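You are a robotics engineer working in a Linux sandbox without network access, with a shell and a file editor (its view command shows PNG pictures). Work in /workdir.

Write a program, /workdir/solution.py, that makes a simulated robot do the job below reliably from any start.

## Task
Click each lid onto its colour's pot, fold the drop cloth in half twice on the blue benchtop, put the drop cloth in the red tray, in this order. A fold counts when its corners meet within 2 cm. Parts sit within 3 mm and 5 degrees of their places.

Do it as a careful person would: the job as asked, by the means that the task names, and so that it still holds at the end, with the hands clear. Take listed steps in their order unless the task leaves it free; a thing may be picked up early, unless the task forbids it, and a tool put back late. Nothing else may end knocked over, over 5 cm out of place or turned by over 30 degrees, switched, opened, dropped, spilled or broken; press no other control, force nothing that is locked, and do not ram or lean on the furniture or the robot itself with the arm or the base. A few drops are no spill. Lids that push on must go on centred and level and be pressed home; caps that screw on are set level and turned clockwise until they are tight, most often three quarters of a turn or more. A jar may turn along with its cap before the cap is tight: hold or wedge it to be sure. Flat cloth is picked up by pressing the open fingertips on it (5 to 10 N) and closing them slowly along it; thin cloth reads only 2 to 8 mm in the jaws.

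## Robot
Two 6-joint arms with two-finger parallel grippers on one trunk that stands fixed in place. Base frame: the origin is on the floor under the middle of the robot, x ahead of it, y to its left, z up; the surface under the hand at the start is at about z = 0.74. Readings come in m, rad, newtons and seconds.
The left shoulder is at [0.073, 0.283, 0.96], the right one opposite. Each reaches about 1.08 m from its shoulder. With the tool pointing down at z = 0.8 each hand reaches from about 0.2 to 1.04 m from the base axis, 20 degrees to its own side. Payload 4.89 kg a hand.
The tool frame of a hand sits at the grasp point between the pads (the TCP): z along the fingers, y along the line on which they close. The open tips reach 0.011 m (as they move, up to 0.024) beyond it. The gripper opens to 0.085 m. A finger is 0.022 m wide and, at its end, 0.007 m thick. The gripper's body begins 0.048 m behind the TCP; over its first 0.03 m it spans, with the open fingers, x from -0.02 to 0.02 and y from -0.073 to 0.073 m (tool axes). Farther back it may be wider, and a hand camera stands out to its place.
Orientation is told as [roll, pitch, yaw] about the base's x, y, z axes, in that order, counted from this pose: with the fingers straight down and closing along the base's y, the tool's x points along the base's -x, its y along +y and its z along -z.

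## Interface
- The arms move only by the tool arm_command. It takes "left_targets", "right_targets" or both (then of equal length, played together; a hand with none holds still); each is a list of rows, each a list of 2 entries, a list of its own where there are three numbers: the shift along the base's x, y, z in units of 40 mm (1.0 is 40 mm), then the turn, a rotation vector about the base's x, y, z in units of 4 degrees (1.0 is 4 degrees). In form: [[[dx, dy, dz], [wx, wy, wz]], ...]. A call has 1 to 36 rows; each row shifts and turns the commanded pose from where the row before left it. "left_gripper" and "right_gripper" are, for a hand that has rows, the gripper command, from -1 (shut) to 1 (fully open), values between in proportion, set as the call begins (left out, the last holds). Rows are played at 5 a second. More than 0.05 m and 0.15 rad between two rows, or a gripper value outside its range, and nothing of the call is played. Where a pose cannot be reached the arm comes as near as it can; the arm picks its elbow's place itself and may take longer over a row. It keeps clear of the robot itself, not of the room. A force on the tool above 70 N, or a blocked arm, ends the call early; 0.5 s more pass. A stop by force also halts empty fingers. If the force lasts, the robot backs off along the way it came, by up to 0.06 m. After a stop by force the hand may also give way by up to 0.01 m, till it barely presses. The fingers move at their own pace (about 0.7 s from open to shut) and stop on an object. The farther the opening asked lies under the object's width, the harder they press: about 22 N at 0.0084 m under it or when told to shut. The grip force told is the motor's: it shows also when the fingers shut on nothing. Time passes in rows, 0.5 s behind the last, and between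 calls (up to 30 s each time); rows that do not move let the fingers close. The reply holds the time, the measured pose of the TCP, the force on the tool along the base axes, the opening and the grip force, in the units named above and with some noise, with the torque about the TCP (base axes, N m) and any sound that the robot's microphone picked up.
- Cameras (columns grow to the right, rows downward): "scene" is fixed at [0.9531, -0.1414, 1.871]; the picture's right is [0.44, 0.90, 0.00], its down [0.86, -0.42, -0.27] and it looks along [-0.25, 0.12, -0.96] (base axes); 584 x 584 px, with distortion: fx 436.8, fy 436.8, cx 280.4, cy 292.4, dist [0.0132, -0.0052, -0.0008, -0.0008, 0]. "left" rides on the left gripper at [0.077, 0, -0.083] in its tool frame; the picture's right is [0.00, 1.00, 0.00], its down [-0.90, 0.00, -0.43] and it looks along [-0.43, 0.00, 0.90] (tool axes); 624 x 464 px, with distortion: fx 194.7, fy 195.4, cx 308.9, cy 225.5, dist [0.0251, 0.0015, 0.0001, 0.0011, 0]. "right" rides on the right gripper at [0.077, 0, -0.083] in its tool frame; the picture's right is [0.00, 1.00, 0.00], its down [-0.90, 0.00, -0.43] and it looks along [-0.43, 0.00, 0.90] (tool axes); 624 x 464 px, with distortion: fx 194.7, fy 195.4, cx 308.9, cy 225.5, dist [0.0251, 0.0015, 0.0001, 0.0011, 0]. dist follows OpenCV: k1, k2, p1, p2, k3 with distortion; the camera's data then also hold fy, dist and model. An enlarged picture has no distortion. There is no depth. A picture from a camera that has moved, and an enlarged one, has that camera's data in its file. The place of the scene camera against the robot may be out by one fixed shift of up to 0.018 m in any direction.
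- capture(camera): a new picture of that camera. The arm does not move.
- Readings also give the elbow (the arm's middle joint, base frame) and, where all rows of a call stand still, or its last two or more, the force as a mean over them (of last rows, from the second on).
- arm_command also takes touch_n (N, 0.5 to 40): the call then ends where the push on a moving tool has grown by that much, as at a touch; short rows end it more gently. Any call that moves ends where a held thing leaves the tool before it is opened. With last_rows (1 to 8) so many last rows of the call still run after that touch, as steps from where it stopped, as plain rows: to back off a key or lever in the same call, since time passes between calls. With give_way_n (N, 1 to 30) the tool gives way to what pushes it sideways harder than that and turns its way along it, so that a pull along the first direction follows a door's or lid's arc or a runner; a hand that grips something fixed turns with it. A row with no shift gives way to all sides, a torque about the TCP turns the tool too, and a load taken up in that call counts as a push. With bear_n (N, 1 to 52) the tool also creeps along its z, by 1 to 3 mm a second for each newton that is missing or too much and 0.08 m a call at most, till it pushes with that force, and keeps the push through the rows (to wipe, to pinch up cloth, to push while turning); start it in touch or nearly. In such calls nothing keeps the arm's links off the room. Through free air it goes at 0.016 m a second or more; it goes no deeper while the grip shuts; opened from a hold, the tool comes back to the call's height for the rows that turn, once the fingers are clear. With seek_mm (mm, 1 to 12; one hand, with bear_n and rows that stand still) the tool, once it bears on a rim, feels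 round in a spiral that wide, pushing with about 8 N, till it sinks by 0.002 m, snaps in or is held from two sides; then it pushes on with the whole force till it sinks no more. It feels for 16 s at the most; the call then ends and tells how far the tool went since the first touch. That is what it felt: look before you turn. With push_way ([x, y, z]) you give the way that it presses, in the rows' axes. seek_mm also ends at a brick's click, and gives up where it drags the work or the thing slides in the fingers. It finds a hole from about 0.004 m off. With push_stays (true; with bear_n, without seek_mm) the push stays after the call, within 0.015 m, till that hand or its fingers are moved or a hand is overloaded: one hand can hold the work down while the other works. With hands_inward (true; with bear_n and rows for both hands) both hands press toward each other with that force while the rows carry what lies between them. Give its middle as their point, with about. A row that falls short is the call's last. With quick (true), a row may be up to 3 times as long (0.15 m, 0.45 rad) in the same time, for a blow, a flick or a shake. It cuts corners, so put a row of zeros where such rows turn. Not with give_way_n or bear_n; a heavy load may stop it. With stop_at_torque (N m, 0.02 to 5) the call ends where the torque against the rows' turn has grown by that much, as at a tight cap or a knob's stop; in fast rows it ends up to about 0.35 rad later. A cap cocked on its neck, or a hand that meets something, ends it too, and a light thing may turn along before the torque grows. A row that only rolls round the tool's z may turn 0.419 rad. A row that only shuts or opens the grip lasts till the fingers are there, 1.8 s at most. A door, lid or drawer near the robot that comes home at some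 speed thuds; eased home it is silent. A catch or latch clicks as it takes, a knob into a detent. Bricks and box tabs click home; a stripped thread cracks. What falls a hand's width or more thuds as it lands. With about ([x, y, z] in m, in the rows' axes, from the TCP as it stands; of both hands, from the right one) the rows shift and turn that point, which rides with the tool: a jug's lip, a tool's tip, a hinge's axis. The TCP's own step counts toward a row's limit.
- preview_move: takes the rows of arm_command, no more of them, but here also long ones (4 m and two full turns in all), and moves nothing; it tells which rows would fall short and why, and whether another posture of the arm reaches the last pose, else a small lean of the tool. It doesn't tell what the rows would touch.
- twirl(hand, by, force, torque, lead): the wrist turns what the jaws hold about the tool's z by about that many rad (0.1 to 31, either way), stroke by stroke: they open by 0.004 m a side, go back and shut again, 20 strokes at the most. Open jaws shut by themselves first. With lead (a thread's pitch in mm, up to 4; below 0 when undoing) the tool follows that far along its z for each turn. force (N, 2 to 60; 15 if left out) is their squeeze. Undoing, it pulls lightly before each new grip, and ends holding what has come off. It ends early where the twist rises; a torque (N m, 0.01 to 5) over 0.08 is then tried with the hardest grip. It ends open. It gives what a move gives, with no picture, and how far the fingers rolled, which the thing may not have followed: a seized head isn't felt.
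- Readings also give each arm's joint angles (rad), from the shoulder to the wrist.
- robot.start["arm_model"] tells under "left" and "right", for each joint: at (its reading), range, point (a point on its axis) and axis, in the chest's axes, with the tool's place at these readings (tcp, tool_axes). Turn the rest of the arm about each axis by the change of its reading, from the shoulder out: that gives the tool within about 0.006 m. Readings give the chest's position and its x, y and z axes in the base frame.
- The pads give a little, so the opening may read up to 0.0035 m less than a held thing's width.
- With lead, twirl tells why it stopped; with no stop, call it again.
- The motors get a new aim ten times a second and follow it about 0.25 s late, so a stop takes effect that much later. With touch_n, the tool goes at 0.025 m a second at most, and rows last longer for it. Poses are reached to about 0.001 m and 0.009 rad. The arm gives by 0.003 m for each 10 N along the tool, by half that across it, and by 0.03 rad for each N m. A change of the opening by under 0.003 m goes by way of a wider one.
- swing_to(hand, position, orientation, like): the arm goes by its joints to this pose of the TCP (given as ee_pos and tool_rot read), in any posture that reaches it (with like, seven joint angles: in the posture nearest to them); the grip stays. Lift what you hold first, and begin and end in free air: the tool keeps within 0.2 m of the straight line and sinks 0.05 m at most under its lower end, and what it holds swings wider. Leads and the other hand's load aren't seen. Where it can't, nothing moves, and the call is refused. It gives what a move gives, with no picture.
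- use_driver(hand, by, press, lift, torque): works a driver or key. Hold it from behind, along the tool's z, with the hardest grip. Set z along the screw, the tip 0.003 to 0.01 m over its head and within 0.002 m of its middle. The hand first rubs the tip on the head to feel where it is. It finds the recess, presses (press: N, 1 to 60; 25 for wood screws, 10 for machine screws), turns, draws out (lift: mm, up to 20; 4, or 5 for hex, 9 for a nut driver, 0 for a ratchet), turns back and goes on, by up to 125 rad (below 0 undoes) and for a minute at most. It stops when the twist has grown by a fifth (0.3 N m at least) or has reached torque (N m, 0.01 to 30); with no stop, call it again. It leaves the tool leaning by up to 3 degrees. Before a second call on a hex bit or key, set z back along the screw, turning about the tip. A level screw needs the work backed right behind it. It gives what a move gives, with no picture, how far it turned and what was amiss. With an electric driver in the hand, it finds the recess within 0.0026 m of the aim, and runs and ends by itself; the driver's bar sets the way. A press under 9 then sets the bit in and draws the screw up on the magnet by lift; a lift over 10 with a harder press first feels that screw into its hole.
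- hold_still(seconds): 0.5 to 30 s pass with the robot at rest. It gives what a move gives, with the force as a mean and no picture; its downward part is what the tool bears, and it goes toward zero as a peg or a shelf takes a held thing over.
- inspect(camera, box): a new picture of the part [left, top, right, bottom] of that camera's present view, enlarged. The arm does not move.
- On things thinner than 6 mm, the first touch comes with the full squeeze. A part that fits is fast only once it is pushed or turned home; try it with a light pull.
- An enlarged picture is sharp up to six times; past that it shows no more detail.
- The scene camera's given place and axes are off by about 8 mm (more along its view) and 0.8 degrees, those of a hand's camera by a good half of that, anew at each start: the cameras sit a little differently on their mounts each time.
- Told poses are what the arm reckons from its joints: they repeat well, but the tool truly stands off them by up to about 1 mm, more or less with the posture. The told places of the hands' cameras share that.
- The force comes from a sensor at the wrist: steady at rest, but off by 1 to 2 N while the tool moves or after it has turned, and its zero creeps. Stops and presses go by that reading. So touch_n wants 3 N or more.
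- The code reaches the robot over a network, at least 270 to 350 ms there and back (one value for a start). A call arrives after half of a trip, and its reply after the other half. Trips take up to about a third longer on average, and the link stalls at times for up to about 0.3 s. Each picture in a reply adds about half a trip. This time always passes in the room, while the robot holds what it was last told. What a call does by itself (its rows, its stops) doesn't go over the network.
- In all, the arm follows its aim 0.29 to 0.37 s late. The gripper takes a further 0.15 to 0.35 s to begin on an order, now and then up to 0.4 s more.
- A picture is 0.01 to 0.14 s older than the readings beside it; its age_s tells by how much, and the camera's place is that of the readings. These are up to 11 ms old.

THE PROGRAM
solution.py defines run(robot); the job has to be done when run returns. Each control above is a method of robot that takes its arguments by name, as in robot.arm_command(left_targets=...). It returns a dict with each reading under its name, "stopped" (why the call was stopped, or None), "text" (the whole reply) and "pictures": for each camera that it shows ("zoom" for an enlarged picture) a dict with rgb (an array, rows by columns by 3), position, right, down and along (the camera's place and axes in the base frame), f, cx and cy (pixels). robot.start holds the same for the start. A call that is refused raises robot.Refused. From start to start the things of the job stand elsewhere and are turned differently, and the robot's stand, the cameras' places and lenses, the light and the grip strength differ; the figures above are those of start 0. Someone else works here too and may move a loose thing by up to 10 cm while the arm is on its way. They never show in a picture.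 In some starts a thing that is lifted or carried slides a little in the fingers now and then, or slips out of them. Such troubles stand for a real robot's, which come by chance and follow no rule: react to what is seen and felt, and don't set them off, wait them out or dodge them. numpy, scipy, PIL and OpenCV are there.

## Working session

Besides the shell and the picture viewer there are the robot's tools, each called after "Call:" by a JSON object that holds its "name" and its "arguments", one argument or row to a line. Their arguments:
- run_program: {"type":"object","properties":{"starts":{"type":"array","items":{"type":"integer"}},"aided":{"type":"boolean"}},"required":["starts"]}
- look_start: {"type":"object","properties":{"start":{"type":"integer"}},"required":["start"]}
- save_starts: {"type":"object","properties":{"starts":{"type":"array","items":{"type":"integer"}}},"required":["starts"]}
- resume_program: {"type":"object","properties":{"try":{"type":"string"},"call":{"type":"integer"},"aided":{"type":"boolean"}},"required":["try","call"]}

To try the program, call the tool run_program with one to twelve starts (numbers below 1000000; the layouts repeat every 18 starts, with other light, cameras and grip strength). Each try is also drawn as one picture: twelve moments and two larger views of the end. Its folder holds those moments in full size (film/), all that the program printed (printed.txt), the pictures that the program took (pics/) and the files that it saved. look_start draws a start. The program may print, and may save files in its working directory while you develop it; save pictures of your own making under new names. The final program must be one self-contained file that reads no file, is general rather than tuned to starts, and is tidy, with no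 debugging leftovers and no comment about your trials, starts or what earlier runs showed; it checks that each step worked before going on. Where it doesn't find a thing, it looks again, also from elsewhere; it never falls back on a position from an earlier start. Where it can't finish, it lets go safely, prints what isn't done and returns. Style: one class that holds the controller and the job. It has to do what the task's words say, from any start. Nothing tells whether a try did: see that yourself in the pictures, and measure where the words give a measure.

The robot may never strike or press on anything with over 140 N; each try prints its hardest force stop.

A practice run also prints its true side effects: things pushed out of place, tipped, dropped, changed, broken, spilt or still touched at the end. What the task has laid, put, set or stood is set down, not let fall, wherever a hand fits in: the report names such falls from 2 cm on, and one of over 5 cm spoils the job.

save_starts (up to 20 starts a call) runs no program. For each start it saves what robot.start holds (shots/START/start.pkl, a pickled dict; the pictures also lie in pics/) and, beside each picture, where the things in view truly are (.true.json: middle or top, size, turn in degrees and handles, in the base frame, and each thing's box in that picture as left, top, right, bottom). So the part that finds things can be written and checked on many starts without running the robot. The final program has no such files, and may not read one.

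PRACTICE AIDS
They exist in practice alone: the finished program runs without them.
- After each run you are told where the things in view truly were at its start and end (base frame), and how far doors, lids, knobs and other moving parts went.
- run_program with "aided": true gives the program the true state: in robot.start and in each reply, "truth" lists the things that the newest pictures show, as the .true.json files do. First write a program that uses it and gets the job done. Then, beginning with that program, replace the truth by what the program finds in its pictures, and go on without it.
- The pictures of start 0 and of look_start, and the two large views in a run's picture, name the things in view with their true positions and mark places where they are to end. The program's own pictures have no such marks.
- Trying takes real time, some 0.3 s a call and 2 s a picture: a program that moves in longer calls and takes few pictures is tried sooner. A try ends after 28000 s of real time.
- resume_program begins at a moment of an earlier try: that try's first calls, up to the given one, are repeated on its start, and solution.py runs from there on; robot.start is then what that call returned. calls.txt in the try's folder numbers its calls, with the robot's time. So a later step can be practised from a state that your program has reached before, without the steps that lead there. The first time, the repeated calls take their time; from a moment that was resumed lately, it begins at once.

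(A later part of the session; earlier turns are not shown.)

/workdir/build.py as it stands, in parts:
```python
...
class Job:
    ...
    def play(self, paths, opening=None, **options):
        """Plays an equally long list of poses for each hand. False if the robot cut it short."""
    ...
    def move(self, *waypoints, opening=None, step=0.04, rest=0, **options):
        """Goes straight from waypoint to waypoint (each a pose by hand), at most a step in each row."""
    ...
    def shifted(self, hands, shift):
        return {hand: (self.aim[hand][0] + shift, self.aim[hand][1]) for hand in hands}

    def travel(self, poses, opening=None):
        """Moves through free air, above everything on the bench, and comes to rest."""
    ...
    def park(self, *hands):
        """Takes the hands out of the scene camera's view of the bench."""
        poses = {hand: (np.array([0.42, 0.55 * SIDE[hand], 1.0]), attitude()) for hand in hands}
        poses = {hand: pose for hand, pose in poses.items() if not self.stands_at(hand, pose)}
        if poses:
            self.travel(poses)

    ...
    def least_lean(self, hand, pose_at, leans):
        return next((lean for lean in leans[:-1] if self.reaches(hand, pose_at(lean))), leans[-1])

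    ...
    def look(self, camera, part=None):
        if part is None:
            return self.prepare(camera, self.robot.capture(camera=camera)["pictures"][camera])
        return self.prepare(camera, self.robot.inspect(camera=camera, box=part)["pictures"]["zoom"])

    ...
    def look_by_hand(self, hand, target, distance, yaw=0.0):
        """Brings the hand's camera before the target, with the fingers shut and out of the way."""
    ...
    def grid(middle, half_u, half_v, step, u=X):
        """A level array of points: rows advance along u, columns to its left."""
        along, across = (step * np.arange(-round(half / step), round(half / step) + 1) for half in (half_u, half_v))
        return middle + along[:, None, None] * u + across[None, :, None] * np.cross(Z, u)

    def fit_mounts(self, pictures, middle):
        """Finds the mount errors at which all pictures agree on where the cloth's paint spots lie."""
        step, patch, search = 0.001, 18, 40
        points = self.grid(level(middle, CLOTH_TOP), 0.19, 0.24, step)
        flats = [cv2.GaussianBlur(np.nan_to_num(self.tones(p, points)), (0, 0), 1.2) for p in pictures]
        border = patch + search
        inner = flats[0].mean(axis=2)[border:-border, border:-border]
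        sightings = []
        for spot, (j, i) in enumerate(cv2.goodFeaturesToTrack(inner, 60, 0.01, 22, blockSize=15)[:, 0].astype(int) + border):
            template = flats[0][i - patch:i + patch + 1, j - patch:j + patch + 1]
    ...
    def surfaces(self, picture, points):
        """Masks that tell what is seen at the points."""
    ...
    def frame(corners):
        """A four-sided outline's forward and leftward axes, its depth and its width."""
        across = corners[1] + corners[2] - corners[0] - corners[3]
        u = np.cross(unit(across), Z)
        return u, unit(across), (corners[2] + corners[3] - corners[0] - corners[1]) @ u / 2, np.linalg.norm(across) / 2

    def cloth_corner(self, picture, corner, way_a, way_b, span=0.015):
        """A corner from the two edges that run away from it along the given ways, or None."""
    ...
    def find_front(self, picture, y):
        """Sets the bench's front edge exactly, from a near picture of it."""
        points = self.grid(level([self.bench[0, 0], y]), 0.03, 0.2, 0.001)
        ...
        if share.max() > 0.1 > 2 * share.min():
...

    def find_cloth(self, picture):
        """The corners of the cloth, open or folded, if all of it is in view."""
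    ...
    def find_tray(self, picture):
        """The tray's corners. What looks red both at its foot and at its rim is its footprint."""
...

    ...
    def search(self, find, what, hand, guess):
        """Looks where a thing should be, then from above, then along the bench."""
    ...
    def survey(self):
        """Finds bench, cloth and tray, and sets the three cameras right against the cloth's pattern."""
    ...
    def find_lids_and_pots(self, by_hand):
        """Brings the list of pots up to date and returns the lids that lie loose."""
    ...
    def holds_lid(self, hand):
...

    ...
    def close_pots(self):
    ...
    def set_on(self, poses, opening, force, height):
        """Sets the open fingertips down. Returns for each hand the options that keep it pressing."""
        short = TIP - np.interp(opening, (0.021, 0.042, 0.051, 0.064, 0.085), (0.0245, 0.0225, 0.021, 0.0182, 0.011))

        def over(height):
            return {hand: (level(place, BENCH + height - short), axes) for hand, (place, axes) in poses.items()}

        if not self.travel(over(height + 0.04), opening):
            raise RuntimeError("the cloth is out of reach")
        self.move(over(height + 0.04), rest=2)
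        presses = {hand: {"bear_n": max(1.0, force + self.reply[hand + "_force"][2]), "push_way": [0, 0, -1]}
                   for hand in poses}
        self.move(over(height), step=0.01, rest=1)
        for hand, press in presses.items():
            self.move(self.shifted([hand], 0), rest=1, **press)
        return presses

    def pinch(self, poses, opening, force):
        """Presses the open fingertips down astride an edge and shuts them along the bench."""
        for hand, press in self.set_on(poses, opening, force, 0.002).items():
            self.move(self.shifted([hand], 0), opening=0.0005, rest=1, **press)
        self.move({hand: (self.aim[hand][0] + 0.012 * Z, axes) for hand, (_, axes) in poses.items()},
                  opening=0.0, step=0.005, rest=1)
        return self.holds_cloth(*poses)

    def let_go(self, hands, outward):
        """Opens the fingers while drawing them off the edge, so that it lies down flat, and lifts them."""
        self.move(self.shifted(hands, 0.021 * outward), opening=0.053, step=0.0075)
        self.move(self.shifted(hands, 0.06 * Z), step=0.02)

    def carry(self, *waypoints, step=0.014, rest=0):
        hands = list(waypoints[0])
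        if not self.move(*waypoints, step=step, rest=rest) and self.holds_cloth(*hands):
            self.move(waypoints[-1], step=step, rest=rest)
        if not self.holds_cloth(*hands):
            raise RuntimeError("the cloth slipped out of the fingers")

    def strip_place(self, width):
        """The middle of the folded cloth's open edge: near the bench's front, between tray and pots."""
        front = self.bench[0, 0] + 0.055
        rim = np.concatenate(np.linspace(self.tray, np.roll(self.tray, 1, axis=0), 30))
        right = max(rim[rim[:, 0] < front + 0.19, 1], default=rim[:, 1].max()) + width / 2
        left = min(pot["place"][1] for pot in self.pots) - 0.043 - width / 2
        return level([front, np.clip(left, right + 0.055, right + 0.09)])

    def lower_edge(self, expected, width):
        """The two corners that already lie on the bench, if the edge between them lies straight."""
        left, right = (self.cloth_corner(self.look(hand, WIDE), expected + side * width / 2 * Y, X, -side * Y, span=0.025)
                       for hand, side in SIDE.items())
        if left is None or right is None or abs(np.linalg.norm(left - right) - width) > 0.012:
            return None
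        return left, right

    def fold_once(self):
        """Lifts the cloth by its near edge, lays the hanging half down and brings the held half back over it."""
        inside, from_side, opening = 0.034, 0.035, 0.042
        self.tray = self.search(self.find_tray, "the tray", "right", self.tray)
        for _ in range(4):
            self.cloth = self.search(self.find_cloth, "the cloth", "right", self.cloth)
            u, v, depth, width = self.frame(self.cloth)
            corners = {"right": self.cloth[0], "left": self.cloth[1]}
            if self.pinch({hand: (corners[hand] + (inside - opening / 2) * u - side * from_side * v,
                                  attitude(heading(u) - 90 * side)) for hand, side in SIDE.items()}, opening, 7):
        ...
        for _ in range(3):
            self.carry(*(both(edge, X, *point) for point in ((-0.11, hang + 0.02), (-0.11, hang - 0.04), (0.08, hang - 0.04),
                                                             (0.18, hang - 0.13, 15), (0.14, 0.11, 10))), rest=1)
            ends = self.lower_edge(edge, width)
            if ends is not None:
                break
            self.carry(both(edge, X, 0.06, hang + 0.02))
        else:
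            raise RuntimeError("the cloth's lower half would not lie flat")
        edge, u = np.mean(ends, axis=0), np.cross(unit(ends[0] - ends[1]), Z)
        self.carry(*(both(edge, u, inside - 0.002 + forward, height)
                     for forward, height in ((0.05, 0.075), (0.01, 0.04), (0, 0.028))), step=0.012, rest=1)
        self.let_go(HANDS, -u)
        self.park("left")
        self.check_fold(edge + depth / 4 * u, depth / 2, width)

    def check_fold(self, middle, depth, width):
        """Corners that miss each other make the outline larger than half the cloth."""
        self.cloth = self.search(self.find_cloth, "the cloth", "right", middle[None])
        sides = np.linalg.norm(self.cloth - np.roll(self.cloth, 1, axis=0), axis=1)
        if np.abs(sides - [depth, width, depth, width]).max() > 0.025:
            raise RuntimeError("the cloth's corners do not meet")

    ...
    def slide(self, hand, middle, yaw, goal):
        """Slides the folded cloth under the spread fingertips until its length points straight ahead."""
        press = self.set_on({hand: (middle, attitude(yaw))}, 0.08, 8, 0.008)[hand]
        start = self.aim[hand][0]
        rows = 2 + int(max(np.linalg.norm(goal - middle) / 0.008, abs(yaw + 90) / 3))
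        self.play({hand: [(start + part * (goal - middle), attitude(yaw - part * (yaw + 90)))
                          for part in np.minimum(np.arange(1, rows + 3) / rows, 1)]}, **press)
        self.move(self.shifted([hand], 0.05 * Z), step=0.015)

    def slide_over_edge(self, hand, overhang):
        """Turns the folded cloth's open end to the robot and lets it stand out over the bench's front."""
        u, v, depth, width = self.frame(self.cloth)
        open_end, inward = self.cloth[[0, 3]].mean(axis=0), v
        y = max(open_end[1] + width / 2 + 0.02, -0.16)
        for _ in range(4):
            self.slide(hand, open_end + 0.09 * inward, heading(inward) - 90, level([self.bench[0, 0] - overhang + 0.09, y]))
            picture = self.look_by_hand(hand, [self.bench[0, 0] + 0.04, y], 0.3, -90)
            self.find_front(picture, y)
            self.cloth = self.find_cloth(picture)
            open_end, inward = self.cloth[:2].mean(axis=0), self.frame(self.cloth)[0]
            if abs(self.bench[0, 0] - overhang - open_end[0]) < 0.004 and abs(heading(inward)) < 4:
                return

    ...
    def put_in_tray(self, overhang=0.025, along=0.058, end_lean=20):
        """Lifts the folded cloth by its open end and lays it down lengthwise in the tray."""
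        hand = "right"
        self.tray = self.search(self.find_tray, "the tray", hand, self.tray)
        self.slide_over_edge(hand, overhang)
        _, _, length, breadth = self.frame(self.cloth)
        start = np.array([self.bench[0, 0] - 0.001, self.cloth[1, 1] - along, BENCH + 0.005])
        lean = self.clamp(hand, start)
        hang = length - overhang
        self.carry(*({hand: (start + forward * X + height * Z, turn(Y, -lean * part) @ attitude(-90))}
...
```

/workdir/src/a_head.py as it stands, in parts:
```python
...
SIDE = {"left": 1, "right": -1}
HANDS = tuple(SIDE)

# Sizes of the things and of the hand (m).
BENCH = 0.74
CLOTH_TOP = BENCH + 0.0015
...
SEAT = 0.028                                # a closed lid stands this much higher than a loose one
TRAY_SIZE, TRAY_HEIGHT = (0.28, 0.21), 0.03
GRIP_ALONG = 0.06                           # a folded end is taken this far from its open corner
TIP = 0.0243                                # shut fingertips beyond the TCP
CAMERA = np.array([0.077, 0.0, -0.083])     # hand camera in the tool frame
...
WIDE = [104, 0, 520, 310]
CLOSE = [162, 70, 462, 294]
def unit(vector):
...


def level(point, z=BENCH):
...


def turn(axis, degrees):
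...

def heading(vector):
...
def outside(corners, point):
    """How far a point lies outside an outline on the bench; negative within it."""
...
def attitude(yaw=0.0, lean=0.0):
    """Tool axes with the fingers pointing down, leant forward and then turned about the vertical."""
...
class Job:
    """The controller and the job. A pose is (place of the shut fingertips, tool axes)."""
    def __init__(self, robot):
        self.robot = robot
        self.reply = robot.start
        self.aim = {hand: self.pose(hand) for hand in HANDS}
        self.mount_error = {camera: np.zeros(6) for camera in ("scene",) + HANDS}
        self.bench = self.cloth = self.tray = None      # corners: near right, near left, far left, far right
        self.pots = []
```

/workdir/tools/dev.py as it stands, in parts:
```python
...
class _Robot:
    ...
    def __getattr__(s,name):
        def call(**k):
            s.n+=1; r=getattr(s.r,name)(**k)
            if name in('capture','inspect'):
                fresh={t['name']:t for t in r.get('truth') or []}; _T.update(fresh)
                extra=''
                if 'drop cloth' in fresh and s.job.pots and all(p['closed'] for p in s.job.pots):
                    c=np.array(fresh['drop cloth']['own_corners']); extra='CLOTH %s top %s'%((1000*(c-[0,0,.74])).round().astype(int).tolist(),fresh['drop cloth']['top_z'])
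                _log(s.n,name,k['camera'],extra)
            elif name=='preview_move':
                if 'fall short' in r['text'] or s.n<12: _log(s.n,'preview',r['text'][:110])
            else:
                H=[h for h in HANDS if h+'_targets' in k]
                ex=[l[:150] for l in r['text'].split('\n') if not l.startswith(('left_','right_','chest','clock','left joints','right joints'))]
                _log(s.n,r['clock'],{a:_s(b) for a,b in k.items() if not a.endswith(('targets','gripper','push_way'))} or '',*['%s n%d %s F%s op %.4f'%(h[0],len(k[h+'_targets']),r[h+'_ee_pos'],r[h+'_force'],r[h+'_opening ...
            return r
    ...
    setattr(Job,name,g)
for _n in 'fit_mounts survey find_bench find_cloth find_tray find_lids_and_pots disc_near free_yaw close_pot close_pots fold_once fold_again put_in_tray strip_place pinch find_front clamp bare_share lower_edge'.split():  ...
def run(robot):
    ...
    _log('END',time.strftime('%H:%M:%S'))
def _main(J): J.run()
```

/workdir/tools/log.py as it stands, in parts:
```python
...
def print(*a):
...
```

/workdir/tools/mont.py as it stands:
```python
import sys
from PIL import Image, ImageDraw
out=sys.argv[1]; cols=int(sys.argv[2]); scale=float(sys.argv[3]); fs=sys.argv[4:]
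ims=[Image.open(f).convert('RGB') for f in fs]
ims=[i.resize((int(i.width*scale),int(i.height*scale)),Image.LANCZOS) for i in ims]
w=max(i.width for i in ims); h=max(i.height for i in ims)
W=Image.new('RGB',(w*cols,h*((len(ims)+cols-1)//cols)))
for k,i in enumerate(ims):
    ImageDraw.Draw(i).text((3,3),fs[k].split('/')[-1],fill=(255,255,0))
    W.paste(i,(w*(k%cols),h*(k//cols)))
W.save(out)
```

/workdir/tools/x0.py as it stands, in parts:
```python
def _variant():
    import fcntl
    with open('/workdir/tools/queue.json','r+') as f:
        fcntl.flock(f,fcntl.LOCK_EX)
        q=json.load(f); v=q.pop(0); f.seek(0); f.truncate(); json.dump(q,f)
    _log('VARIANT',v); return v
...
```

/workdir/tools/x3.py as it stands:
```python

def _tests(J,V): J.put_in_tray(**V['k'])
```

```bash
cd /workdir && mkdir -p old && cp -r src old/src_026 && cat > src/d_cloth.py <<'E'
    # ------------------------------------------------------------------ handling cloth

    def holds_cloth(self, *hands):
        return all(self.opening(hand) > 0.001 for hand in hands)

    @staticmethod
    def over(poses, opening, height):
        """The poses at which the lowest edges of the open fingertips stand this high over the bench."""
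        short = TIP - np.interp(opening, (0.021, 0.042, 0.051, 0.064, 0.085), (0.0245, 0.0225, 0.021, 0.0182, 0.011))
        return {hand: (level(place, BENCH + height - short + 0.011 * abs(axes[2, 0])), axes)
                for hand, (place, axes) in poses.items()}

    def hover(self, poses, opening):
        if not self.travel(self.over(poses, opening, 0.045), opening):
            raise RuntimeError("the cloth is out of reach")

    def corner_stays(self, hand, index):
        """Whether this corner of the cloth is still where it was seen last."""
        corner, before, after = self.cloth[[index, index - 1, index - 3]]
        seen = self.cloth_corner(self.look(hand), corner, unit(before - corner), unit(after - corner))
        return seen is not None and np.linalg.norm(seen - corner) < 0.012

    def set_on(self, poses, opening, force, height):
        """Sets the hovering fingertips down. Returns for each hand the options that keep it pressing."""
        self.move(self.shifted(poses, 0), rest=2)
        presses = {hand: {"bear_n": max(1.0, force + self.reply[hand + "_force"][2]), "push_way": [0, 0, -1]}
                   for hand in poses}
        self.move(self.over(poses, opening, height), step=0.01, rest=1)
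        for hand, press in presses.items():
            self.move(self.shifted([hand], 0), rest=1, **press)
        return presses

    def pinch(self, poses, opening, force):
        """Presses the open fingertips down astride an edge and shuts them along the bench."""
        for hand, press in self.set_on(poses, opening, force, 0.002).items():
            self.move(self.shifted([hand], 0), opening=0.0005, rest=1, **press)
        self.move({hand: (self.aim[hand][0] + 0.012 * Z, axes) for hand, (_, axes) in poses.items()},
                  opening=0.0, step=0.005, rest=1)
        return self.holds_cloth(*poses)

    def carry(self, *waypoints, step=0.014, rest=1):
        hands = list(waypoints[0])
        if not self.move(*waypoints, step=step, rest=rest) and self.holds_cloth(*hands):
            self.move(waypoints[-1], step=step, rest=rest)
        if not self.holds_cloth(*hands):
            raise RuntimeError("the cloth slipped out of the fingers")

    def let_go(self, hands, outward, opening=0.053):
        """Opens the fingers while drawing them off the edge, so that it lies down flat, and lifts them."""
        self.move(self.shifted(hands, 0), opening=0.016)
        self.move(self.shifted(hands, outward), opening=opening, step=0.0075)
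        self.move(self.shifted(hands, 0.06 * Z), step=0.02)

    def pat(self, hand, corner, along, inward, floor):
        """Presses out the crease that the fingers left beside the open corner."""
        poses = {hand: (corner + 0.04 * along + 0.022 * inward, attitude((heading(along) + 45) % 180 - 135))}
        self.hover(poses, 0.04)
        self.set_on(poses, 0.04, 12, floor + 0.007)
        self.move(self.shifted([hand], 0.05 * Z), opening=0.046, step=0.015)

    # ------------------------------------------------------------------ folding

    def strip_place(self, width):
        """The middle of the folded cloth's open edge: near the bench's front, between tray and pots."""
        front = self.bench[0, 0] + 0.042
        rim = np.concatenate(np.linspace(self.tray, np.roll(self.tray, 1, axis=0), 30))
        right = max(rim[rim[:, 0] < front + 0.19, 1], default=rim[:, 1].max()) + width / 2
        left = min(pot["place"][1] for pot in self.pots) - 0.043 - width / 2
        return level([front, np.clip(left, right + 0.05, right + 0.08)])

    def lower_edge(self, expected, width):
        """The two corners that already lie on the bench, if the edge between them lies straight."""
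        left, right = (self.cloth_corner(self.look(hand, WIDE), expected + side * width / 2 * Y, X, -side * Y, span=0.025)
                       for hand, side in SIDE.items())
        if left is None or right is None or abs(np.linalg.norm(left - right) - width) > 0.012:
            return None
        return left, right

    def fold_once(self, attempt):
        """Lifts the cloth by its near edge, lays the hanging half down and brings the held half back over it."""
        inside, from_side, opening = 0.034, 0.035, 0.042
        u, v, depth, width = self.frame(self.cloth)
        index = {"right": 0, "left": 1}
        grips = {hand: (self.cloth[index[hand]] + (inside - opening / 2) * u - side * from_side * v,
                        attitude(heading(u) - 90 * side)) for hand, side in SIDE.items()}
        self.hover(grips, opening)
        if attempt < 2 and not any(self.corner_stays(hand, index[hand]) for hand in HANDS):
            return
        if not self.pinch(grips, opening, 7 + attempt):
            self.let_go(HANDS, -0.021 * u)
            return
        left, right = (self.aim[hand][0] for hand in HANDS)
        span, hang = np.linalg.norm(left - right) - 0.004, depth - inside

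        def both(middle, u, forward, height, lean=0.0):
            v = np.cross(Z, u)
            return {hand: (level(middle, BENCH + height) + forward * u + side * span / 2 * v,
                           turn(v, -lean) @ attitude(heading(u) - 90 * side)) for hand, side in SIDE.items()}

        start, edge = (left + right) / 2, self.strip_place(width)
        self.carry(both(start, u, 0.02, 0.1), both(start, u, 0.02, hang + 0.02), step=0.025, rest=0)
        for _ in range(3):
            self.carry(*(both(edge, X, *point) for point in ((-0.1, hang + 0.02), (-0.1, hang - 0.04), (0.08, hang - 0.04),
                                                             (0.18, hang - 0.13, 15), (0.14, 0.11, 10))))
            ends = self.lower_edge(edge, width)
            if ends is not None:
                break
            self.carry(both(edge, X, 0.06, hang + 0.02), rest=0)
        else:
            raise RuntimeError("the cloth's lower half would not lie flat")
        edge, u = np.mean(ends, axis=0), np.cross(unit(ends[0] - ends[1]), Z)
        self.carry(*(both(edge, u, inside - 0.01 + forward, height)
                     for forward, height in ((0.055, 0.075), (0.012, 0.04), (0, 0.028))), step=0.012)
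        self.let_go(HANDS, -0.018 * u)
        self.cloth = self.cloth - self.cloth.mean(axis=0) + edge + depth / 4 * u

    def fold_again(self, attempt):
        """Carries the strip's left end over to its right end, rolling the hand so that the end falls outward."""
        hand, inside, opening = "right", 0.04, 0.049
        u, v, _, _ = self.frame(self.cloth)
        place = self.cloth[1] + 0.06 * u - (inside - opening / 2) * v

        def axes(lean, roll):
            return turn(u, roll) @ attitude(heading(u), lean)

        lean = self.least_lean(hand, lambda lean: (place + 0.06 * Z, axes(lean, -3.5)), K.get("leans", range(0, 36, 5)))
        grip = {hand: (place, axes(lean, -3.5))}
        self.hover(grip, opening)
        if attempt < 2 and not self.corner_stays(hand, 1):
            return
        if not self.pinch(grip, opening, min(8 + 3 * attempt, 16)):
            self.let_go([hand], 0.021 * v)
            return
        start = level(self.aim[hand][0])

        def lifted(*points):
            return ({hand: (start - inward * v + height * Z, axes(lean, 0))} for inward, height in points)

        self.carry(*lifted((0.02, 0.055), (0.07, 0.085)))
        if not self.is_bare(hand, start - 0.038 * u - 0.005 * v):
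            self.carry(*lifted((0.02, 0.05), (0, 0.025)))
            self.let_go([hand], 0.021 * v)
            return
        way = self.cloth[0] - self.cloth[1] + 0.075 * v
        self.carry(*({hand: (start + way * (0.25 * (1 - np.cos(np.pi * t)) + 0.5 * t)
                             + Z * (0.012 + 0.012 * t + 0.42 * np.linalg.norm(way) * np.sin(np.pi * t)),
                             axes(lean, np.interp(t, (0.3, 0.8), (0, 36))))} for t in np.linspace(0.36, 1, 17)), step=0.025)
        self.let_go([hand], 0.008 * Z - 0.034 * v, 0.04)
        self.pat(hand, self.cloth[0] + 0.015 * v, u, v, 0.0)
        self.cloth = self.cloth + way / 4

    def is_bare(self, hand, spot):
        """Whether no layer of cloth stayed behind on this spot of the bench."""
        return self.surfaces(self.look(hand), self.grid(level(spot), 0.01, 0.01, 0.001))["bench"].mean() > 0.7

    # ------------------------------------------------------------------ into the tray

    def open_end(self):
        """The folded cloth's open end, which points right or to the robot: its middle and the way in from it."""
        middles = (self.cloth + np.roll(self.cloth, 1, axis=0)) / 2
        ends = max(middles[::2], middles[1::2], key=lambda pair: np.linalg.norm(pair[1] - pair[0]))
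        near, far = sorted(ends, key=lambda end: end @ (X + Y))
        return near, unit(far - near)

    def slide(self, hand, middle, yaw, goal):
        """Slides the folded cloth under the spread fingertips until its length points straight ahead."""
        poses = {hand: (middle, attitude(yaw))}
        self.hover(poses, 0.08)
        press = self.set_on(poses, 0.08, 8, 0.007)[hand]
        start = self.aim[hand][0]
        rows = 2 + int(max(np.linalg.norm(goal - middle) / 0.008, abs(yaw + 90) / 3))
        self.play({hand: [(start + part * (goal - middle), attitude(yaw - part * (yaw + 90)))
                          for part in np.clip(np.arange(-1, rows + 3) / rows, 0, 1)]}, **press)
        self.move(self.shifted([hand], 0.05 * Z), opening=0.085, step=0.015)

    def slide_over_edge(self, hand, overhang):
        """Turns the folded cloth's open end to the robot and lets it stand out over the bench's front."""
        end, inward = self.open_end()
        y = max(self.cloth[:, 1].mean() + 0.02 * inward[1], -0.16)
        for _ in range(4):
            self.slide(hand, end + 0.09 * inward, heading(inward) - 90, level([self.bench[0, 0] - overhang + 0.09, y]))
            picture = self.look_by_hand(hand, [self.bench[0, 0] + 0.04, y], 0.3, -90)
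            self.find_front(picture, y)
            seen = self.find_cloth(picture)
            self.cloth = self.search(self.find_cloth, "the cloth", hand, None) if seen is None else seen
            end, inward = self.open_end()
            if abs(self.bench[0, 0] - overhang - end[0]) < 0.004 and abs(heading(inward)) < 4:
                return
        raise RuntimeError("the folded cloth would not slide to the bench's edge")

    def scoop(self, hand, edge):
        """Lifts what stands out over the bench's edge with the lower finger and shuts the upper one on it."""
        opening = 0.06

        def pose(lean, back, rise):
            axes = turn(Y, -lean) @ attitude(-90)
            return edge - back * X + rise * Z + axes @ [0, opening / 2, 0.005], axes

        lean = self.least_lean(hand, lambda lean: pose(lean, 0.075, -0.022), range(65, 40, -5))
        self.travel({hand: pose(lean, 0.055, -0.022)}, opening)
        self.move({hand: pose(lean, 0.004, -0.022)}, step=0.01, rest=1)
        if K.get("pics"): self.look(hand, CLOSE)
        self.move({hand: pose(lean, 0.004, -0.003)}, step=0.005)
        if K.get("pics"): self.look(hand, CLOSE)
        self.move(self.shifted([hand], 0), opening=0.0, rest=5)
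        if K.get("pics"): self.look(hand, CLOSE)

    def put_in_tray(self, attempt):
        """Lifts the folded cloth by its open end and lays it down lengthwise in the tray."""
        hand, overhang, from_corner = "right", K.get("overhang", 0.022), 0.05
        self.slide_over_edge(hand, overhang)
        _, _, length, breadth = self.frame(self.cloth)
        self.scoop(hand, level([self.bench[0, 0], self.cloth[1, 1] - from_corner]))
        if self.opening(hand) < (0.0037 if attempt < 2 else 0.001):
            self.move(self.shifted([hand], 0), opening=0.03)
            self.move(self.shifted([hand], -0.06 * X), step=0.01)
            return
        (start, axes), inside = self.aim[hand], overhang + 0.005
        hang = length - inside
        self.carry({hand: (start + 0.02 * X + 0.045 * Z, turn(Y, 25) @ axes)},
                   {hand: (start + 0.08 * X + (hang + 0.05) * Z, attitude(-90))})

        def over_tray(forward, height, least):
            way, across, depth, width = self.frame(self.tray)
            u = way if depth > width else across
            v = np.cross(Z, u)
            place = self.tray.mean(axis=0) + (breadth / 2 - from_corner) * v + (inside + 0.012 - length / 2 + forward) * u

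            def pose(lean):
                return place + height * Z, turn(v, -lean) @ attitude(heading(u) - 90)

            return {hand: pose(self.least_lean(hand, pose, range(least, 51, 10)))}

        self.carry(over_tray(hang, hang + 0.07, 20))
        for camera in (hand, "scene"):
            seen = self.find_tray(self.look(camera))
            if seen is not None:
                self.tray = seen
                break
        self.carry(*(over_tray(*point) for point in ((hang, hang + 0.07, 20), (hang - 0.01, hang + 0.02, 20),
                                                     (hang - 0.06, hang - 0.02, 20), (0.012, 0.04, 30), (0, 0.027, 30))))
        self.let_go([hand], 0.008 * Z - 0.02 * unit(level(self.aim[hand][1][:, 1], 0)), 0.036)
        self.cloth = self.search(self.find_cloth, "the cloth", hand, self.tray)
        end, inward = self.open_end()
        self.pat(hand, end + breadth / 2 * np.cross(Z, inward), np.cross(inward, Z), inward, TRAY_FLOOR)

    def cloth_steps_done(self):
        """Tells by the cloth's outline how many of its three steps are done. Corners that miss enlarge it."""
        self.park("left")
        for guess in (self.cloth, None):
            self.cloth = self.search(self.find_cloth, "the cloth", "right", guess)
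            sides = np.sort(np.linalg.norm(self.cloth - np.roll(self.cloth, 1, axis=0), axis=1))
            for folds, parts in enumerate(((1, 1), (2, 1), (2, 2))):
                if np.abs(sides - np.repeat(np.divide(CLOTH_SIZE, parts), 2)).max() < (0.025 if folds else 0.04):
                    return folds + int(folds == 2 and max(outside(self.tray, corner) for corner in self.cloth) < 0.005)
        raise RuntimeError("the cloth's corners do not meet")

E
cat > src/z_run.py <<'E'
    # ------------------------------------------------------------------ the job

    def release(self):
        """Lowers whatever the hands still hold until it lies on something, lets it go and lifts the hands."""
        hands = [hand for hand in HANDS if self.holds_lid(hand) or 0.001 < self.opening(hand) < 0.012]
        if hands:
            self.move({hand: (level(self.aim[hand][0], BENCH + 0.012), self.aim[hand][1]) for hand in hands},
                      step=0.01, touch_n=5)
            self.move(self.shifted(hands, 0), opening=0.054)
            self.move(self.shifted(hands, 0.07 * Z), step=0.02)

    def handle_cloth(self):
        """Does the step that the cloth's state calls for, again if it has left the cloth as it was."""
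        steps, attempts = (self.fold_once, self.fold_again, self.put_in_tray), [0, 0, 0]
        self.park("left")
        self.tray = self.search(self.find_tray, "the tray", "right", self.tray)
        while (done := self.cloth_steps_done()) < len(steps):
            self.to_do = STEPS[1 + done:]
            if attempts[done] == 5:
                raise RuntimeError("the cloth could not be taken up")
            try:
                steps[done](attempts[done])
            except RuntimeError as trouble:
                print(f"Looking again, since {trouble}.")
                self.release()
            attempts[done] += 1

    def run(self):
        try:
            self.survey()
            self.close_pots()
            self.to_do = STEPS[1:]
            self.handle_cloth()
            print("The lids are on, and the cloth lies folded twice in the tray.")
        except (RuntimeError, self.robot.Refused) as trouble:
            print(f"Not done: {'; '.join(self.to_do)}. Reason: {trouble}.")
            self.release()
        self.park(*HANDS)


def run(robot):
    Job(robot).run()
E
python3 - <<'E'
s=open('/workdir/src/a_head.py').read()
s=s.replace('''TRAY_SIZE, TRAY_HEIGHT = (0.28, 0.21), 0.03
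GRIP_ALONG = 0.06                           # a folded end is taken this far from its open corner
''','''CLOTH_SIZE = (0.3, 0.4)
TRAY_SIZE, TRAY_HEIGHT, TRAY_FLOOR = (0.28, 0.21), 0.03, 0.004
''').replace('''HANDS = tuple(SIDE)
''','''HANDS = tuple(SIDE)
STEPS = ("click the lids on", "fold the cloth", "fold it a second time", "put it in the tray")
K = {}
''').replace("        self.pots = []\n","        self.pots = []\n        self.to_do = STEPS\n")
open('/workdir/src/a_head.py','w').write(s)
s=open('/workdir/tools/dev.py').read()
s=s.replace("find_front clamp bare_share lower_edge","find_front scoop is_bare lower_edge corner_stays cloth_steps_done pat")
open('/workdir/tools/dev.py','w').write(s)
open('/workdir/tools/x3.py','w').write('''
def _main(J):
    K.update(_variant()); J.survey(); J.find_lids_and_pots(False)
    for p in J.pots: p['closed']=True
    J.handle_cloth()
''')
import json
json.dump([{'pics':1,'leans':[l],'overhang':o} for l,o in ((0,.022),(15,.028),(25,.034),(30,.016),(20,.025),(25,.022))],open('/workdir/tools/queue.json','w'))
E
./mk tools/dev.py tools/x0.py tools/x3.py
```

```text
935 solution.py
```

Call:
{"name": "run_program", "arguments": {
  "starts": [1,19,2,20,6,9],
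  "aided": true
}}

```text
start 1: the program ran to its end; ended at 247 s after 127 calls; force stops 0; side effects: none; picture: runs/031_start1/film.png
truly, at the start (base frame, m): red pot lid middle [0.741, 0.264, 0.746], turned 4.0 degrees; orange pot lid middle [0.611, 0.209, 0.746], turned -29.0 degrees; yellow pot lid middle [0.692, 0.331, 0.746], turned -31.0 degrees; green pot lid middle [0.667, 0.42, 0.746], turned -95.0 degrees; blue pot lid middle [0.74, 0.511, 0.746], turned -67.0 degrees; purple pot lid middle [0.765, 0.349, 0.746], turned -170.0 degrees; pink pot lid middle [0.822, 0.455, 0.746], turned 171.0 degrees; black pot lid middle [0.596, 0.325, 0.746], turned -121.0 degrees; drop cloth middle [0.79, -0.09, 0.741], its own corners [[0.638, 0.107, 0.741], [0.643, -0.29, 0.741], [0.94, -0.283, 0.741], [0.935, 0.105, 0.741]], 100% lying open; blue benchtop top [0.935, -0.05, 0.74], turned 0.0 degrees; cloth tray top [0.901, -0.447, 0.744], turned -88.0 degrees; paint pot set middle [0.865, 0.285, 0.758], turned -90.0 degrees; red tray middle [0.901, -0.447, 0.755], turned -88.0 degrees
truly, at the end (base frame, m): red pot lid middle [0.741, 0.264, 0.746], turned 4.0 degrees; orange pot lid middle [0.611, 0.209, 0.746], turned -29.0 degrees; yellow pot lid middle [0.692, 0.331, 0.746], turned -31.0 degrees; green pot lid middle [0.667, 0.42, 0.746], turned -95.0 degrees; blue pot lid middle [0.74, 0.511, 0.746], turned -67.0 degrees; purple pot lid middle [0.765, 0.349, 0.746], turned -170.0 degrees; pink pot lid middle [0.822, 0.455, 0.746], turned 171.0 degrees; black pot lid middle [0.596, 0.325, 0.746], turned -121.0 degrees; drop cloth middle [0.916, -0.441, 0.749], its own corners [[0.821, -0.378, 0.75], [0.805, -0.379,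 0.746], [0.8, -0.39, 0.745], [0.83, -0.384, 0.751]], 27% lying open; blue benchtop top [0.935, -0.05, 0.74], turned 0.0 degrees; cloth tray top [0.901, -0.447, 0.744], turned -88.0 degrees; red tray middle [0.901, -0.447, 0.755], turned -88.0 degrees

start 19: the program ran to its end; ended at 278 s after 141 calls; force stops 0; side effects: none; picture: runs/031_start19/film.png
truly, at the start (base frame, m): red pot lid middle [0.741, 0.264, 0.746], turned 4.0 degrees; orange pot lid middle [0.611, 0.209, 0.746], turned -29.0 degrees; yellow pot lid middle [0.692, 0.331, 0.746], turned -31.0 degrees; green pot lid middle [0.667, 0.42, 0.746], turned -95.0 degrees; blue pot lid middle [0.74, 0.511, 0.746], turned -67.0 degrees; purple pot lid middle [0.765, 0.349, 0.746], turned -170.0 degrees; pink pot lid middle [0.822, 0.455, 0.746], turned 171.0 degrees; black pot lid middle [0.596, 0.325, 0.746], turned -121.0 degrees; drop cloth middle [0.79, -0.09, 0.741], its own corners [[0.638, 0.107, 0.741], [0.643, -0.29, 0.741], [0.94, -0.283, 0.741], [0.935, 0.105, 0.741]], 100% lying open; blue benchtop top [0.935, -0.05, 0.74], turned 0.0 degrees; cloth tray top [0.901, -0.447, 0.744], turned -88.0 degrees; paint pot set middle [0.865, 0.285, 0.758], turned -90.0 degrees
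truly, at the end (base frame, m): red pot lid middle [0.741, 0.264, 0.746], turned 4.0 degrees; orange pot lid middle [0.611, 0.209, 0.746], turned -29.0 degrees; yellow pot lid middle [0.692, 0.331, 0.746], turned -31.0 degrees; green pot lid middle [0.667, 0.42, 0.746], turned -95.0 degrees; blue pot lid middle [0.74, 0.511, 0.746], turned -67.0 degrees; purple pot lid middle [0.765, 0.349, 0.746], turned -170.0 degrees; pink pot lid middle [0.822, 0.455, 0.746], turned 171.0 degrees; black pot lid middle [0.596, 0.325, 0.746], turned -121.0 degrees; drop cloth middle [0.908, -0.437, 0.749], its own corners [[0.806, -0.379, 0.753], [0.797, -0.378, 0.745], [0.796, -0.391, 0.745], [0.831, -0.39, 0.76]], 27% lying open; blue benchtop top [0.935, -0.05, 0.74], turned 0.0 degrees; cloth tray top [0.901, -0.447, 0.744], turned -88.0 degrees; red tray middle [0.901, -0.447, 0.755], turned -88.0 degrees

start 2: the program ran to its end; ended at 386 s after 200 calls; force stops 0; side effects: none; picture: runs/031_start2/film.png
truly, at the start (base frame, m): red pot lid middle [0.639, 0.242, 0.746], turned -157.0 degrees; orange pot lid middle [0.628, 0.095, 0.746], turned -38.0 degrees; yellow pot lid middle [0.73, 0.422, 0.746], turned 99.0 degrees; green pot lid middle [0.717, 0.207, 0.746], turned -4.0 degrees; blue pot lid middle [0.673, 0.307, 0.746], turned 178.0 degrees; purple pot lid middle [0.757, 0.108, 0.746], turned 43.0 degrees; pink pot lid middle [0.751, 0.289, 0.746], turned -94.0 degrees; black pot lid middle [0.608, 0.177, 0.746], turned 8.0 degrees; drop cloth middle [0.8, -0.178, 0.741], its own corners [[0.637, 0.01, 0.741], [0.665, -0.386, 0.741], [0.961, -0.362, 0.741], [0.934, 0.024, 0.741]], 100% lying open; blue benchtop top [0.935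, -0.15, 0.74], turned 0.0 degrees; cloth tray top [0.89, -0.566, 0.744], turned -109.0 degrees; paint pot set middle [0.865, 0.185, 0.758], turned -90.0 degrees
truly, at the end (base frame, m): red pot lid middle [0.639, 0.242, 0.746], turned -157.0 degrees; orange pot lid middle [0.628, 0.095, 0.746], turned -38.0 degrees; yellow pot lid middle [0.73, 0.422, 0.746], turned 99.0 degrees; green pot lid middle [0.717, 0.207, 0.746], turned -4.0 degrees; blue pot lid middle [0.673, 0.307, 0.746], turned 178.0 degrees; purple pot lid middle [0.757, 0.108, 0.746], turned 43.0 degrees; pink pot lid middle [0.751, 0.289, 0.746], turned -94.0 degrees; black pot lid middle [0.608, 0.177, 0.746], turned 8.0 degrees; drop cloth middle [0.915, -0.512, 0.756], its own corners [[0.869, -0.504, 0.75], [0.915, -0.373, 0.741], [0.906, -0.38, 0.741], [0.844, -0.479, 0.753]], 28% lying open; blue benchtop top [0.935, -0.15, 0.74], turned 0.0 degrees; cloth tray top [0.89, -0.566, 0.744], turned -109.0 degrees
Looking again, since the folded cloth would not slide to the bench's edge.
Looking again, since the folded cloth would not slide to the bench's edge.
crashed

start 20: the program ran to its end; ended at 330 s after 166 calls; force stops 0; side effects: none; picture: runs/031_start20/film.png
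truly, at the start (base frame, m): red pot lid middle [0.639, 0.242, 0.746], turned -157.0 degrees; orange pot lid middle [0.628, 0.095, 0.746], turned -38.0 degrees; yellow pot lid middle [0.73, 0.422, 0.746], turned 99.0 degrees; green pot lid middle [0.717, 0.207, 0.746], turned -4.0 degrees; blue pot lid middle [0.673, 0.307, 0.746], turned 178.0 degrees; purple pot lid middle [0.757, 0.108, 0.746], turned 43.0 degrees; pink pot lid middle [0.751, 0.289, 0.746], turned -94.0 degrees; black pot lid middle [0.608, 0.177, 0.746], turned 8.0 degrees; drop cloth middle [0.8, -0.178, 0.741], its own corners [[0.637, 0.01, 0.741], [0.665, -0.386, 0.741], [0.961, -0.362, 0.741], [0.934, 0.024, 0.741]], 100% lying open; blue benchtop top [0.935, -0.15, 0.74], turned 0.0 degrees; cloth tray top [0.89, -0.566, 0.744], turned -109.0 degrees; paint pot set middle [0.865, 0.185, 0.758], turned -90.0 degrees
truly, at the end (base frame, m): red pot lid middle [0.639, 0.242, 0.746], turned -157.0 degrees; orange pot lid middle [0.628, 0.095, 0.746], turned -38.0 degrees; yellow pot lid middle [0.73, 0.422, 0.746], turned 99.0 degrees; green pot lid middle [0.717, 0.207, 0.746], turned -4.0 degrees; blue pot lid middle [0.673, 0.307, 0.746], turned 178.0 degrees; purple pot lid middle [0.757, 0.108, 0.746], turned 43.0 degrees; pink pot lid middle [0.751, 0.289, 0.746], turned -94.0 degrees; black pot lid middle [0.608, 0.177, 0.746], turned 8.0 degrees; drop cloth middle [0.912, -0.561, 0.752], its own corners [[0.827, -0.469, 0.753], [0.816, -0.458, 0.745], [0.808, -0.47, 0.745], [1.029, -0.543, 0.776]], 29% lying open; blue benchtop top [0.935, -0.15, 0.74], turned 0.0 degrees; cloth tray top [0.89, -0.566, 0.744], turned -109.0 degrees
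crashed

start 6: the program ran to its end; ended at 332 s after 168 calls; force stops 0; side effects: none; picture: runs/031_start6/film.png
truly, at the start (base frame, m): red pot lid middle [0.958, 0.501, 0.746], turned -121.0 degrees; orange pot lid middle [0.794, 0.367, 0.746], turned 89.0 degrees; yellow pot lid middle [0.735, 0.36, 0.746], turned 92.0 degrees; green pot lid middle [0.788, 0.285, 0.746], turned -145.0 degrees; blue pot lid middle [0.789, 0.167, 0.746], turned 76.0 degrees; purple pot lid middle [0.708, 0.227, 0.746], turned -22.0 degrees; pink pot lid middle [0.785, 0.428, 0.746], turned -6.0 degrees; black pot lid middle [0.662, 0.347, 0.746], turned 48.0 degrees; drop cloth middle [0.903, -0.096, 0.741], its own corners [[0.735, 0.087, 0.741], [0.773, -0.308, 0.741], [1.069, -0.276, 0.741], [1.031, 0.11, 0.741]], 100% lying open; blue benchtop top [0.985, -0.05, 0.74], turned 0.0 degrees; cloth tray top [0.873, -0.472, 0.744], turned -88.0 degrees; paint pot set middle [0.915, 0.285, 0.758], turned -90.0 degrees
truly, at the end (base frame, m): red pot lid middle [0.958, 0.501, 0.746], turned -121.0 degrees; orange pot lid middle [0.794, 0.367, 0.746], turned 89.0 degrees; yellow pot lid middle [0.735, 0.36, 0.746], turned 92.0 degrees; green pot lid middle [0.788, 0.285, 0.746], turned -145.0 degrees; blue pot lid middle [0.789, 0.167, 0.746], turned 76.0 degrees; purple pot lid middle [0.708, 0.227, 0.746], turned -22.0 degrees; pink pot lid middle [0.785, 0.428, 0.746], turned -6.0 degrees; black pot lid middle [0.662, 0.347, 0.746], turned 48.0 degrees; drop cloth middle [0.899, -0.453, 0.753], its own corners [[0.782, -0.408, 0.754], [0.771, -0.403, 0.746], [0.767, -0.417, 0.745], [0.976, -0.341, 0.787]], 31% lying open; blue benchtop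 top [0.985, -0.05, 0.74], turned 0.0 degrees; cloth tray top [0.873, -0.472, 0.744], turned -88.0 degrees
crashed

start 9: the program ran to its end; ended at 241 s after 120 calls; force stops 0; side effects: none; picture: runs/031_start9/film.png
truly, at the start (base frame, m): red pot lid middle [0.739, 0.282, 0.746], turned 44.0 degrees; orange pot lid middle [0.662, 0.086, 0.746], turned -109.0 degrees; yellow pot lid middle [0.607, 0.192, 0.746], turned 15.0 degrees; green pot lid middle [0.834, 0.391, 0.746], turned 146.0 degrees; blue pot lid middle [0.638, 0.279, 0.746], turned -44.0 degrees; purple pot lid middle [0.764, 0.169, 0.746], turned 1.0 degrees; pink pot lid middle [0.751, 0.443, 0.746], turned 40.0 degrees; black pot lid middle [0.751, 0.08, 0.746], turned -91.0 degrees; drop cloth middle [0.82, -0.191, 0.741], its own corners [[0.651, -0.009, 0.741], [0.692, -0.404, 0.741], [0.987, -0.37, 0.741], [0.947, 0.016, 0.741]], 100% lying open; blue benchtop top [0.935, -0.15, 0.74], turned 0.0 degrees; cloth tray top [0.876, -0.541, 0.744], turned -86.0 degrees; paint pot set middle [0.865, 0.185, 0.758], turned -90.0 degrees
truly, at the end (base frame, m): red pot lid middle [0.739, 0.282, 0.746], turned 44.0 degrees; orange pot lid middle [0.662, 0.086, 0.746], turned -109.0 degrees; yellow pot lid middle [0.607, 0.192, 0.746], turned 15.0 degrees; green pot lid middle [0.834, 0.391, 0.746], turned 146.0 degrees; blue pot lid middle [0.638, 0.279, 0.746], turned -44.0 degrees; purple pot lid middle [0.764, 0.169, 0.746], turned 1.0 degrees; pink pot lid middle [0.751, 0.443, 0.746], turned 40.0 degrees; black pot lid middle [0.751, 0.08, 0.746], turned -91.0 degrees; drop cloth middle [0.876, -0.537, 0.751], its own corners [[0.772, -0.482,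 0.753], [0.774, -0.474, 0.745], [0.766, -0.492, 0.747], [0.786, -0.484, 0.756]], 25% lying open; blue benchtop top [0.935, -0.15, 0.74], turned 0.0 degrees; cloth tray top [0.876, -0.541, 0.744], turned -86.0 degrees; red tray middle [0.876, -0.541, 0.755], turned -86.0 degrees
```

```bash
cd /workdir && cat > tools/tr.py <<'E'
"""trace of the cloth's corner gaps through a run"""
import re,glob,sys,numpy as np
f=lambda x:','.join(str(int(round(a))) for a in x)
for d in sorted(sum((glob.glob(f'runs/{r}' if '_' in r else f'runs/{r}_*') for r in sys.argv[1:]),[])):
    out=[]; last=None; op=''; xb=None
    for l in open(d+'/log.txt'):
        m=re.search(r'op ([\d.]+)',l)
        if m: op='/'.join('%.1f'%(1000*float(x)) for x in re.findall(r'op ([\d.]+)',l)) if 'CLOTH' not in l else op
        if l.startswith('VARIANT'): out.append(l[8:].strip().replace("'",'').replace(' ',''))
        elif 'CLOTH' in l:
            c=np.array(eval(re.search(r'CLOTH (\[\[.*\]\])',l)[1])); a=np.linalg.norm(c[0]-c[1]); b=np.linalg.norm(c[1]-c[2])
            if b>100 or 100<a<370: continue
            s='[L %s R %s]'%(f(c[0]-c[3]),f(c[1]-c[2])) if a>100 else '[z%d %s]'%(c[2,2],' '.join(f(c[i]-c[2]) for i in(1,0,3)))
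            if last is None or np.abs(c-last).max()>1: out.append(s)
            last=c
        elif l.startswith('=>'):
            w=l.split()
            if w[1] in('pinch','scoop'): out.append(w[1]+':'+op)
            elif w[1] in('corner_stays','is_bare','lower_edge','find_cloth','find_tray','close_pot','disc_near','fit_mounts') and w[2] in('False','None'): out.append('!'+w[1])
            elif w[1]=='pat': out.append('pat')
            elif w[1]=='cloth_steps_done': out.append('#'+w[2])
        elif 'stopped' in l or 'out of reach' in l: out.append('<%s:%s>'%(l.split()[0],'reach' if 'out of reach' in l else 'left' if 'held thing' in l else 'touch' if 'touch' in l else 'STOP'))
        elif 'Error' in l and not l.startswith(' '): out.append(l.strip())
    print(d[5:],' '.join(o for o in out if ':touch>' not in o))
E
python3 tools/tr.py 031
```

```text
031_start1 {pics:1,leans:[30],overhang:0.016} #0 pinch:2.3/2.3 [L -7,-5,5 R -10,2,1] #1 pinch:6.0 pat [z1 -14,3,0 -9,8,7 1,14,9] #2 [z-2 2,13,1 7,9,9 13,2,12] [z0 2,13,1 7,9,8 13,1,10] [z2 3,13,-1 8,9,6 14,1,8] [z28 2,13,0 9,9,3 13,2,1] scoop:3.9 [z267 2,13,-3 10,10,-4 11,2,-8] [z5 4,10,1 20,12,6 30,6,6] pat #3
031_start19 {pics:1,leans:[20],overhang:0.025} #0 pinch:2.6/2.6 [L -12,-5,0 R -10,3,1] #1 pinch:3.2 pat [z1 -14,3,0 -6,2,7 9,20,14] #2 [z-7 2,14,2 1,7,7 20,-8,23] [z5 2,13,-4 2,6,5 21,-8,10] [z34 -1,10,0 6,4,10 38,-14,7] scoop:3.2 [z-6 2,14,2 1,8,10 19,-5,23] #2 [z-7 2,14,2 1,8,10 21,-7,26] [z5 2,13,-4 3,8,6 21,-6,11] [z32 -3,10,-5 5,9,6 30,-11,3] scoop:3.8 [z264 -6,11,-2 10,8,1 24,-10,-21] [z5 1,12,1 9,11,9 35,0,17] pat [z5 1,13,0 10,12,8 35,1,15] #3
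031_start2 {pics:1,leans:[25],overhang:0.034} #0 pinch:2.4/2.4 [L -12,-3,1 R -17,4,1] #1 pinch:2.4 pat [z1 -20,4,0 -13,14,10 3,35,9] #2 [z-23 -6,18,11 1,13,32 25,0,35] [z-25 -6,19,9 -1,15,30 23,1,37] [z-35 -7,18,7 -6,15,26 14,1,47] [z-40 -15,16,10 -15,14,28 5,0,51] #2 [z-41 -13,17,9 -14,15,27 3,0,52] [z-42 -12,16,6 -14,14,23 1,0,52] [z-46 -10,16,4 -14,15,21 -4,1,53] [z-50 -6,17,2 -15,17,19 -9,2,55] #2 [z-52 -5,16,2 -14,16,20 -12,1,56] [z-56 -2,13,1 -15,8,15 -21,1,54] [z-56 -8,13,1 -24,2,23 -22,1,66] [z-44 -13,14,5 -9,18,38 8,-2,79] scoop:3.2 !find_tray !find_tray pat RuntimeError: the cloth's corners do not meet
031_start20 {pics:1,leans:[25],overhang:0.022} <7:reach> #0 pinch:2.4/2.4 [L -12,-4,0 R -10,2,1] #1 pinch:2.9 pat [z1 -15,3,0 -9,10,10 -4,26,14] #2 [z-4 1,15,2 10,10,18 25,6,19] [z6 1,15,-5 10,10,9 26,6,9] [z32 -4,10,-4 28,8,10 31,6,8] scoop:3.2 [z-4 1,15,4 13,11,23 25,7,19] #2 [z-4 1,15,5 12,10,21 25,6,18] [z6 1,14,-4 13,10,12 25,6,7] [z32 -2,11,-2 28,9,9 29,5,5] scoop:3.2 [z-4 1,14,4 13,10,23 25,6,18] #2 [z6 2,14,-4 15,9,14 26,5,9] [z32 -3,11,-1 28,9,9 31,5,7] scoop:3.2 [z275 3,10,1 26,2,-16 34,4,-211] [z5 8,11,0 23,0,17 224,-74,32] pat [z5 8,12,0 19,1,8 221,-73,31] RuntimeError: the cloth's corners do not meet
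031_start6 {pics:1,leans:[15],overhang:0.028} <7:reach> #0 pinch:3.0/2.2 [L -11,-7,1 R -11,4,0] #1 pinch:2.2 pat [z1 -14,4,0 -10,3,8 -2,30,14] #2 [z-7 2,13,3 1,11,10 28,2,24] [z4 4,13,-2 3,11,4 30,2,12] [z33 -1,11,0 5,10,9 31,8,0] scoop:3.3 [z-7 3,13,1 3,12,9 33,5,25] #2 [z-11 3,13,1 1,12,8 30,5,29] [z-8 3,14,-1 2,13,6 31,6,26] [z4 2,12,-4 3,12,8 32,5,14] [z30 0,10,3 6,11,11 32,9,3] scoop:3.3 [z-10 3,13,2 2,14,8 32,6,29] #2 [z-18 -1,13,7 -2,14,14 27,6,36] [z-18 -3,14,8 -4,15,16 25,7,36] [z5 0,14,0 3,17,13 31,11,15] [z12 -17,16,19 -10,19,28 20,17,22] scoop:3.7 [z240 1,15,26 13,19,24 25,67,-180] [z5 3,15,1 14,11,9 209,78,41] pat [z5 4,14,1 15,9,9 209,76,42] RuntimeError: the cloth's corners do not meet
031_start9 {pics:1,leans:[0],overhang:0.022} <7:reach> #0 pinch:2.4/2.4 [L -9,-3,1 R -12,5,1] #1 pinch:5.6 pat [z1 -17,5,0 -7,0,9 0,9,9] #2 [z-6 3,17,4 -2,8,11 8,2,16] [z6 4,16,-5 1,7,7 10,2,7] [z24 -1,13,-2 3,11,12 11,5,9] scoop:4.1 [z268 -3,13,-1 12,11,7 16,7,-2] [z15 9,15,-10 8,11,9 22,9,9] pat [z7 8,18,-2 6,10,6 20,8,9] #3
```

```bash
cd /workdir && ./py tools/mont.py /tmp/m.png 4 0.55 $(ls runs/031_start9/pics/*zoom.png | tail -6|head -4) $(ls runs/031_start1/pics/*zoom.png | tail -6|head -4)  $(ls runs/031_start9/pics/*zoom.png | tail -2) $(ls runs/031_start1/pics/*zoom.png | tail -2)
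```

```text
(no output)
```

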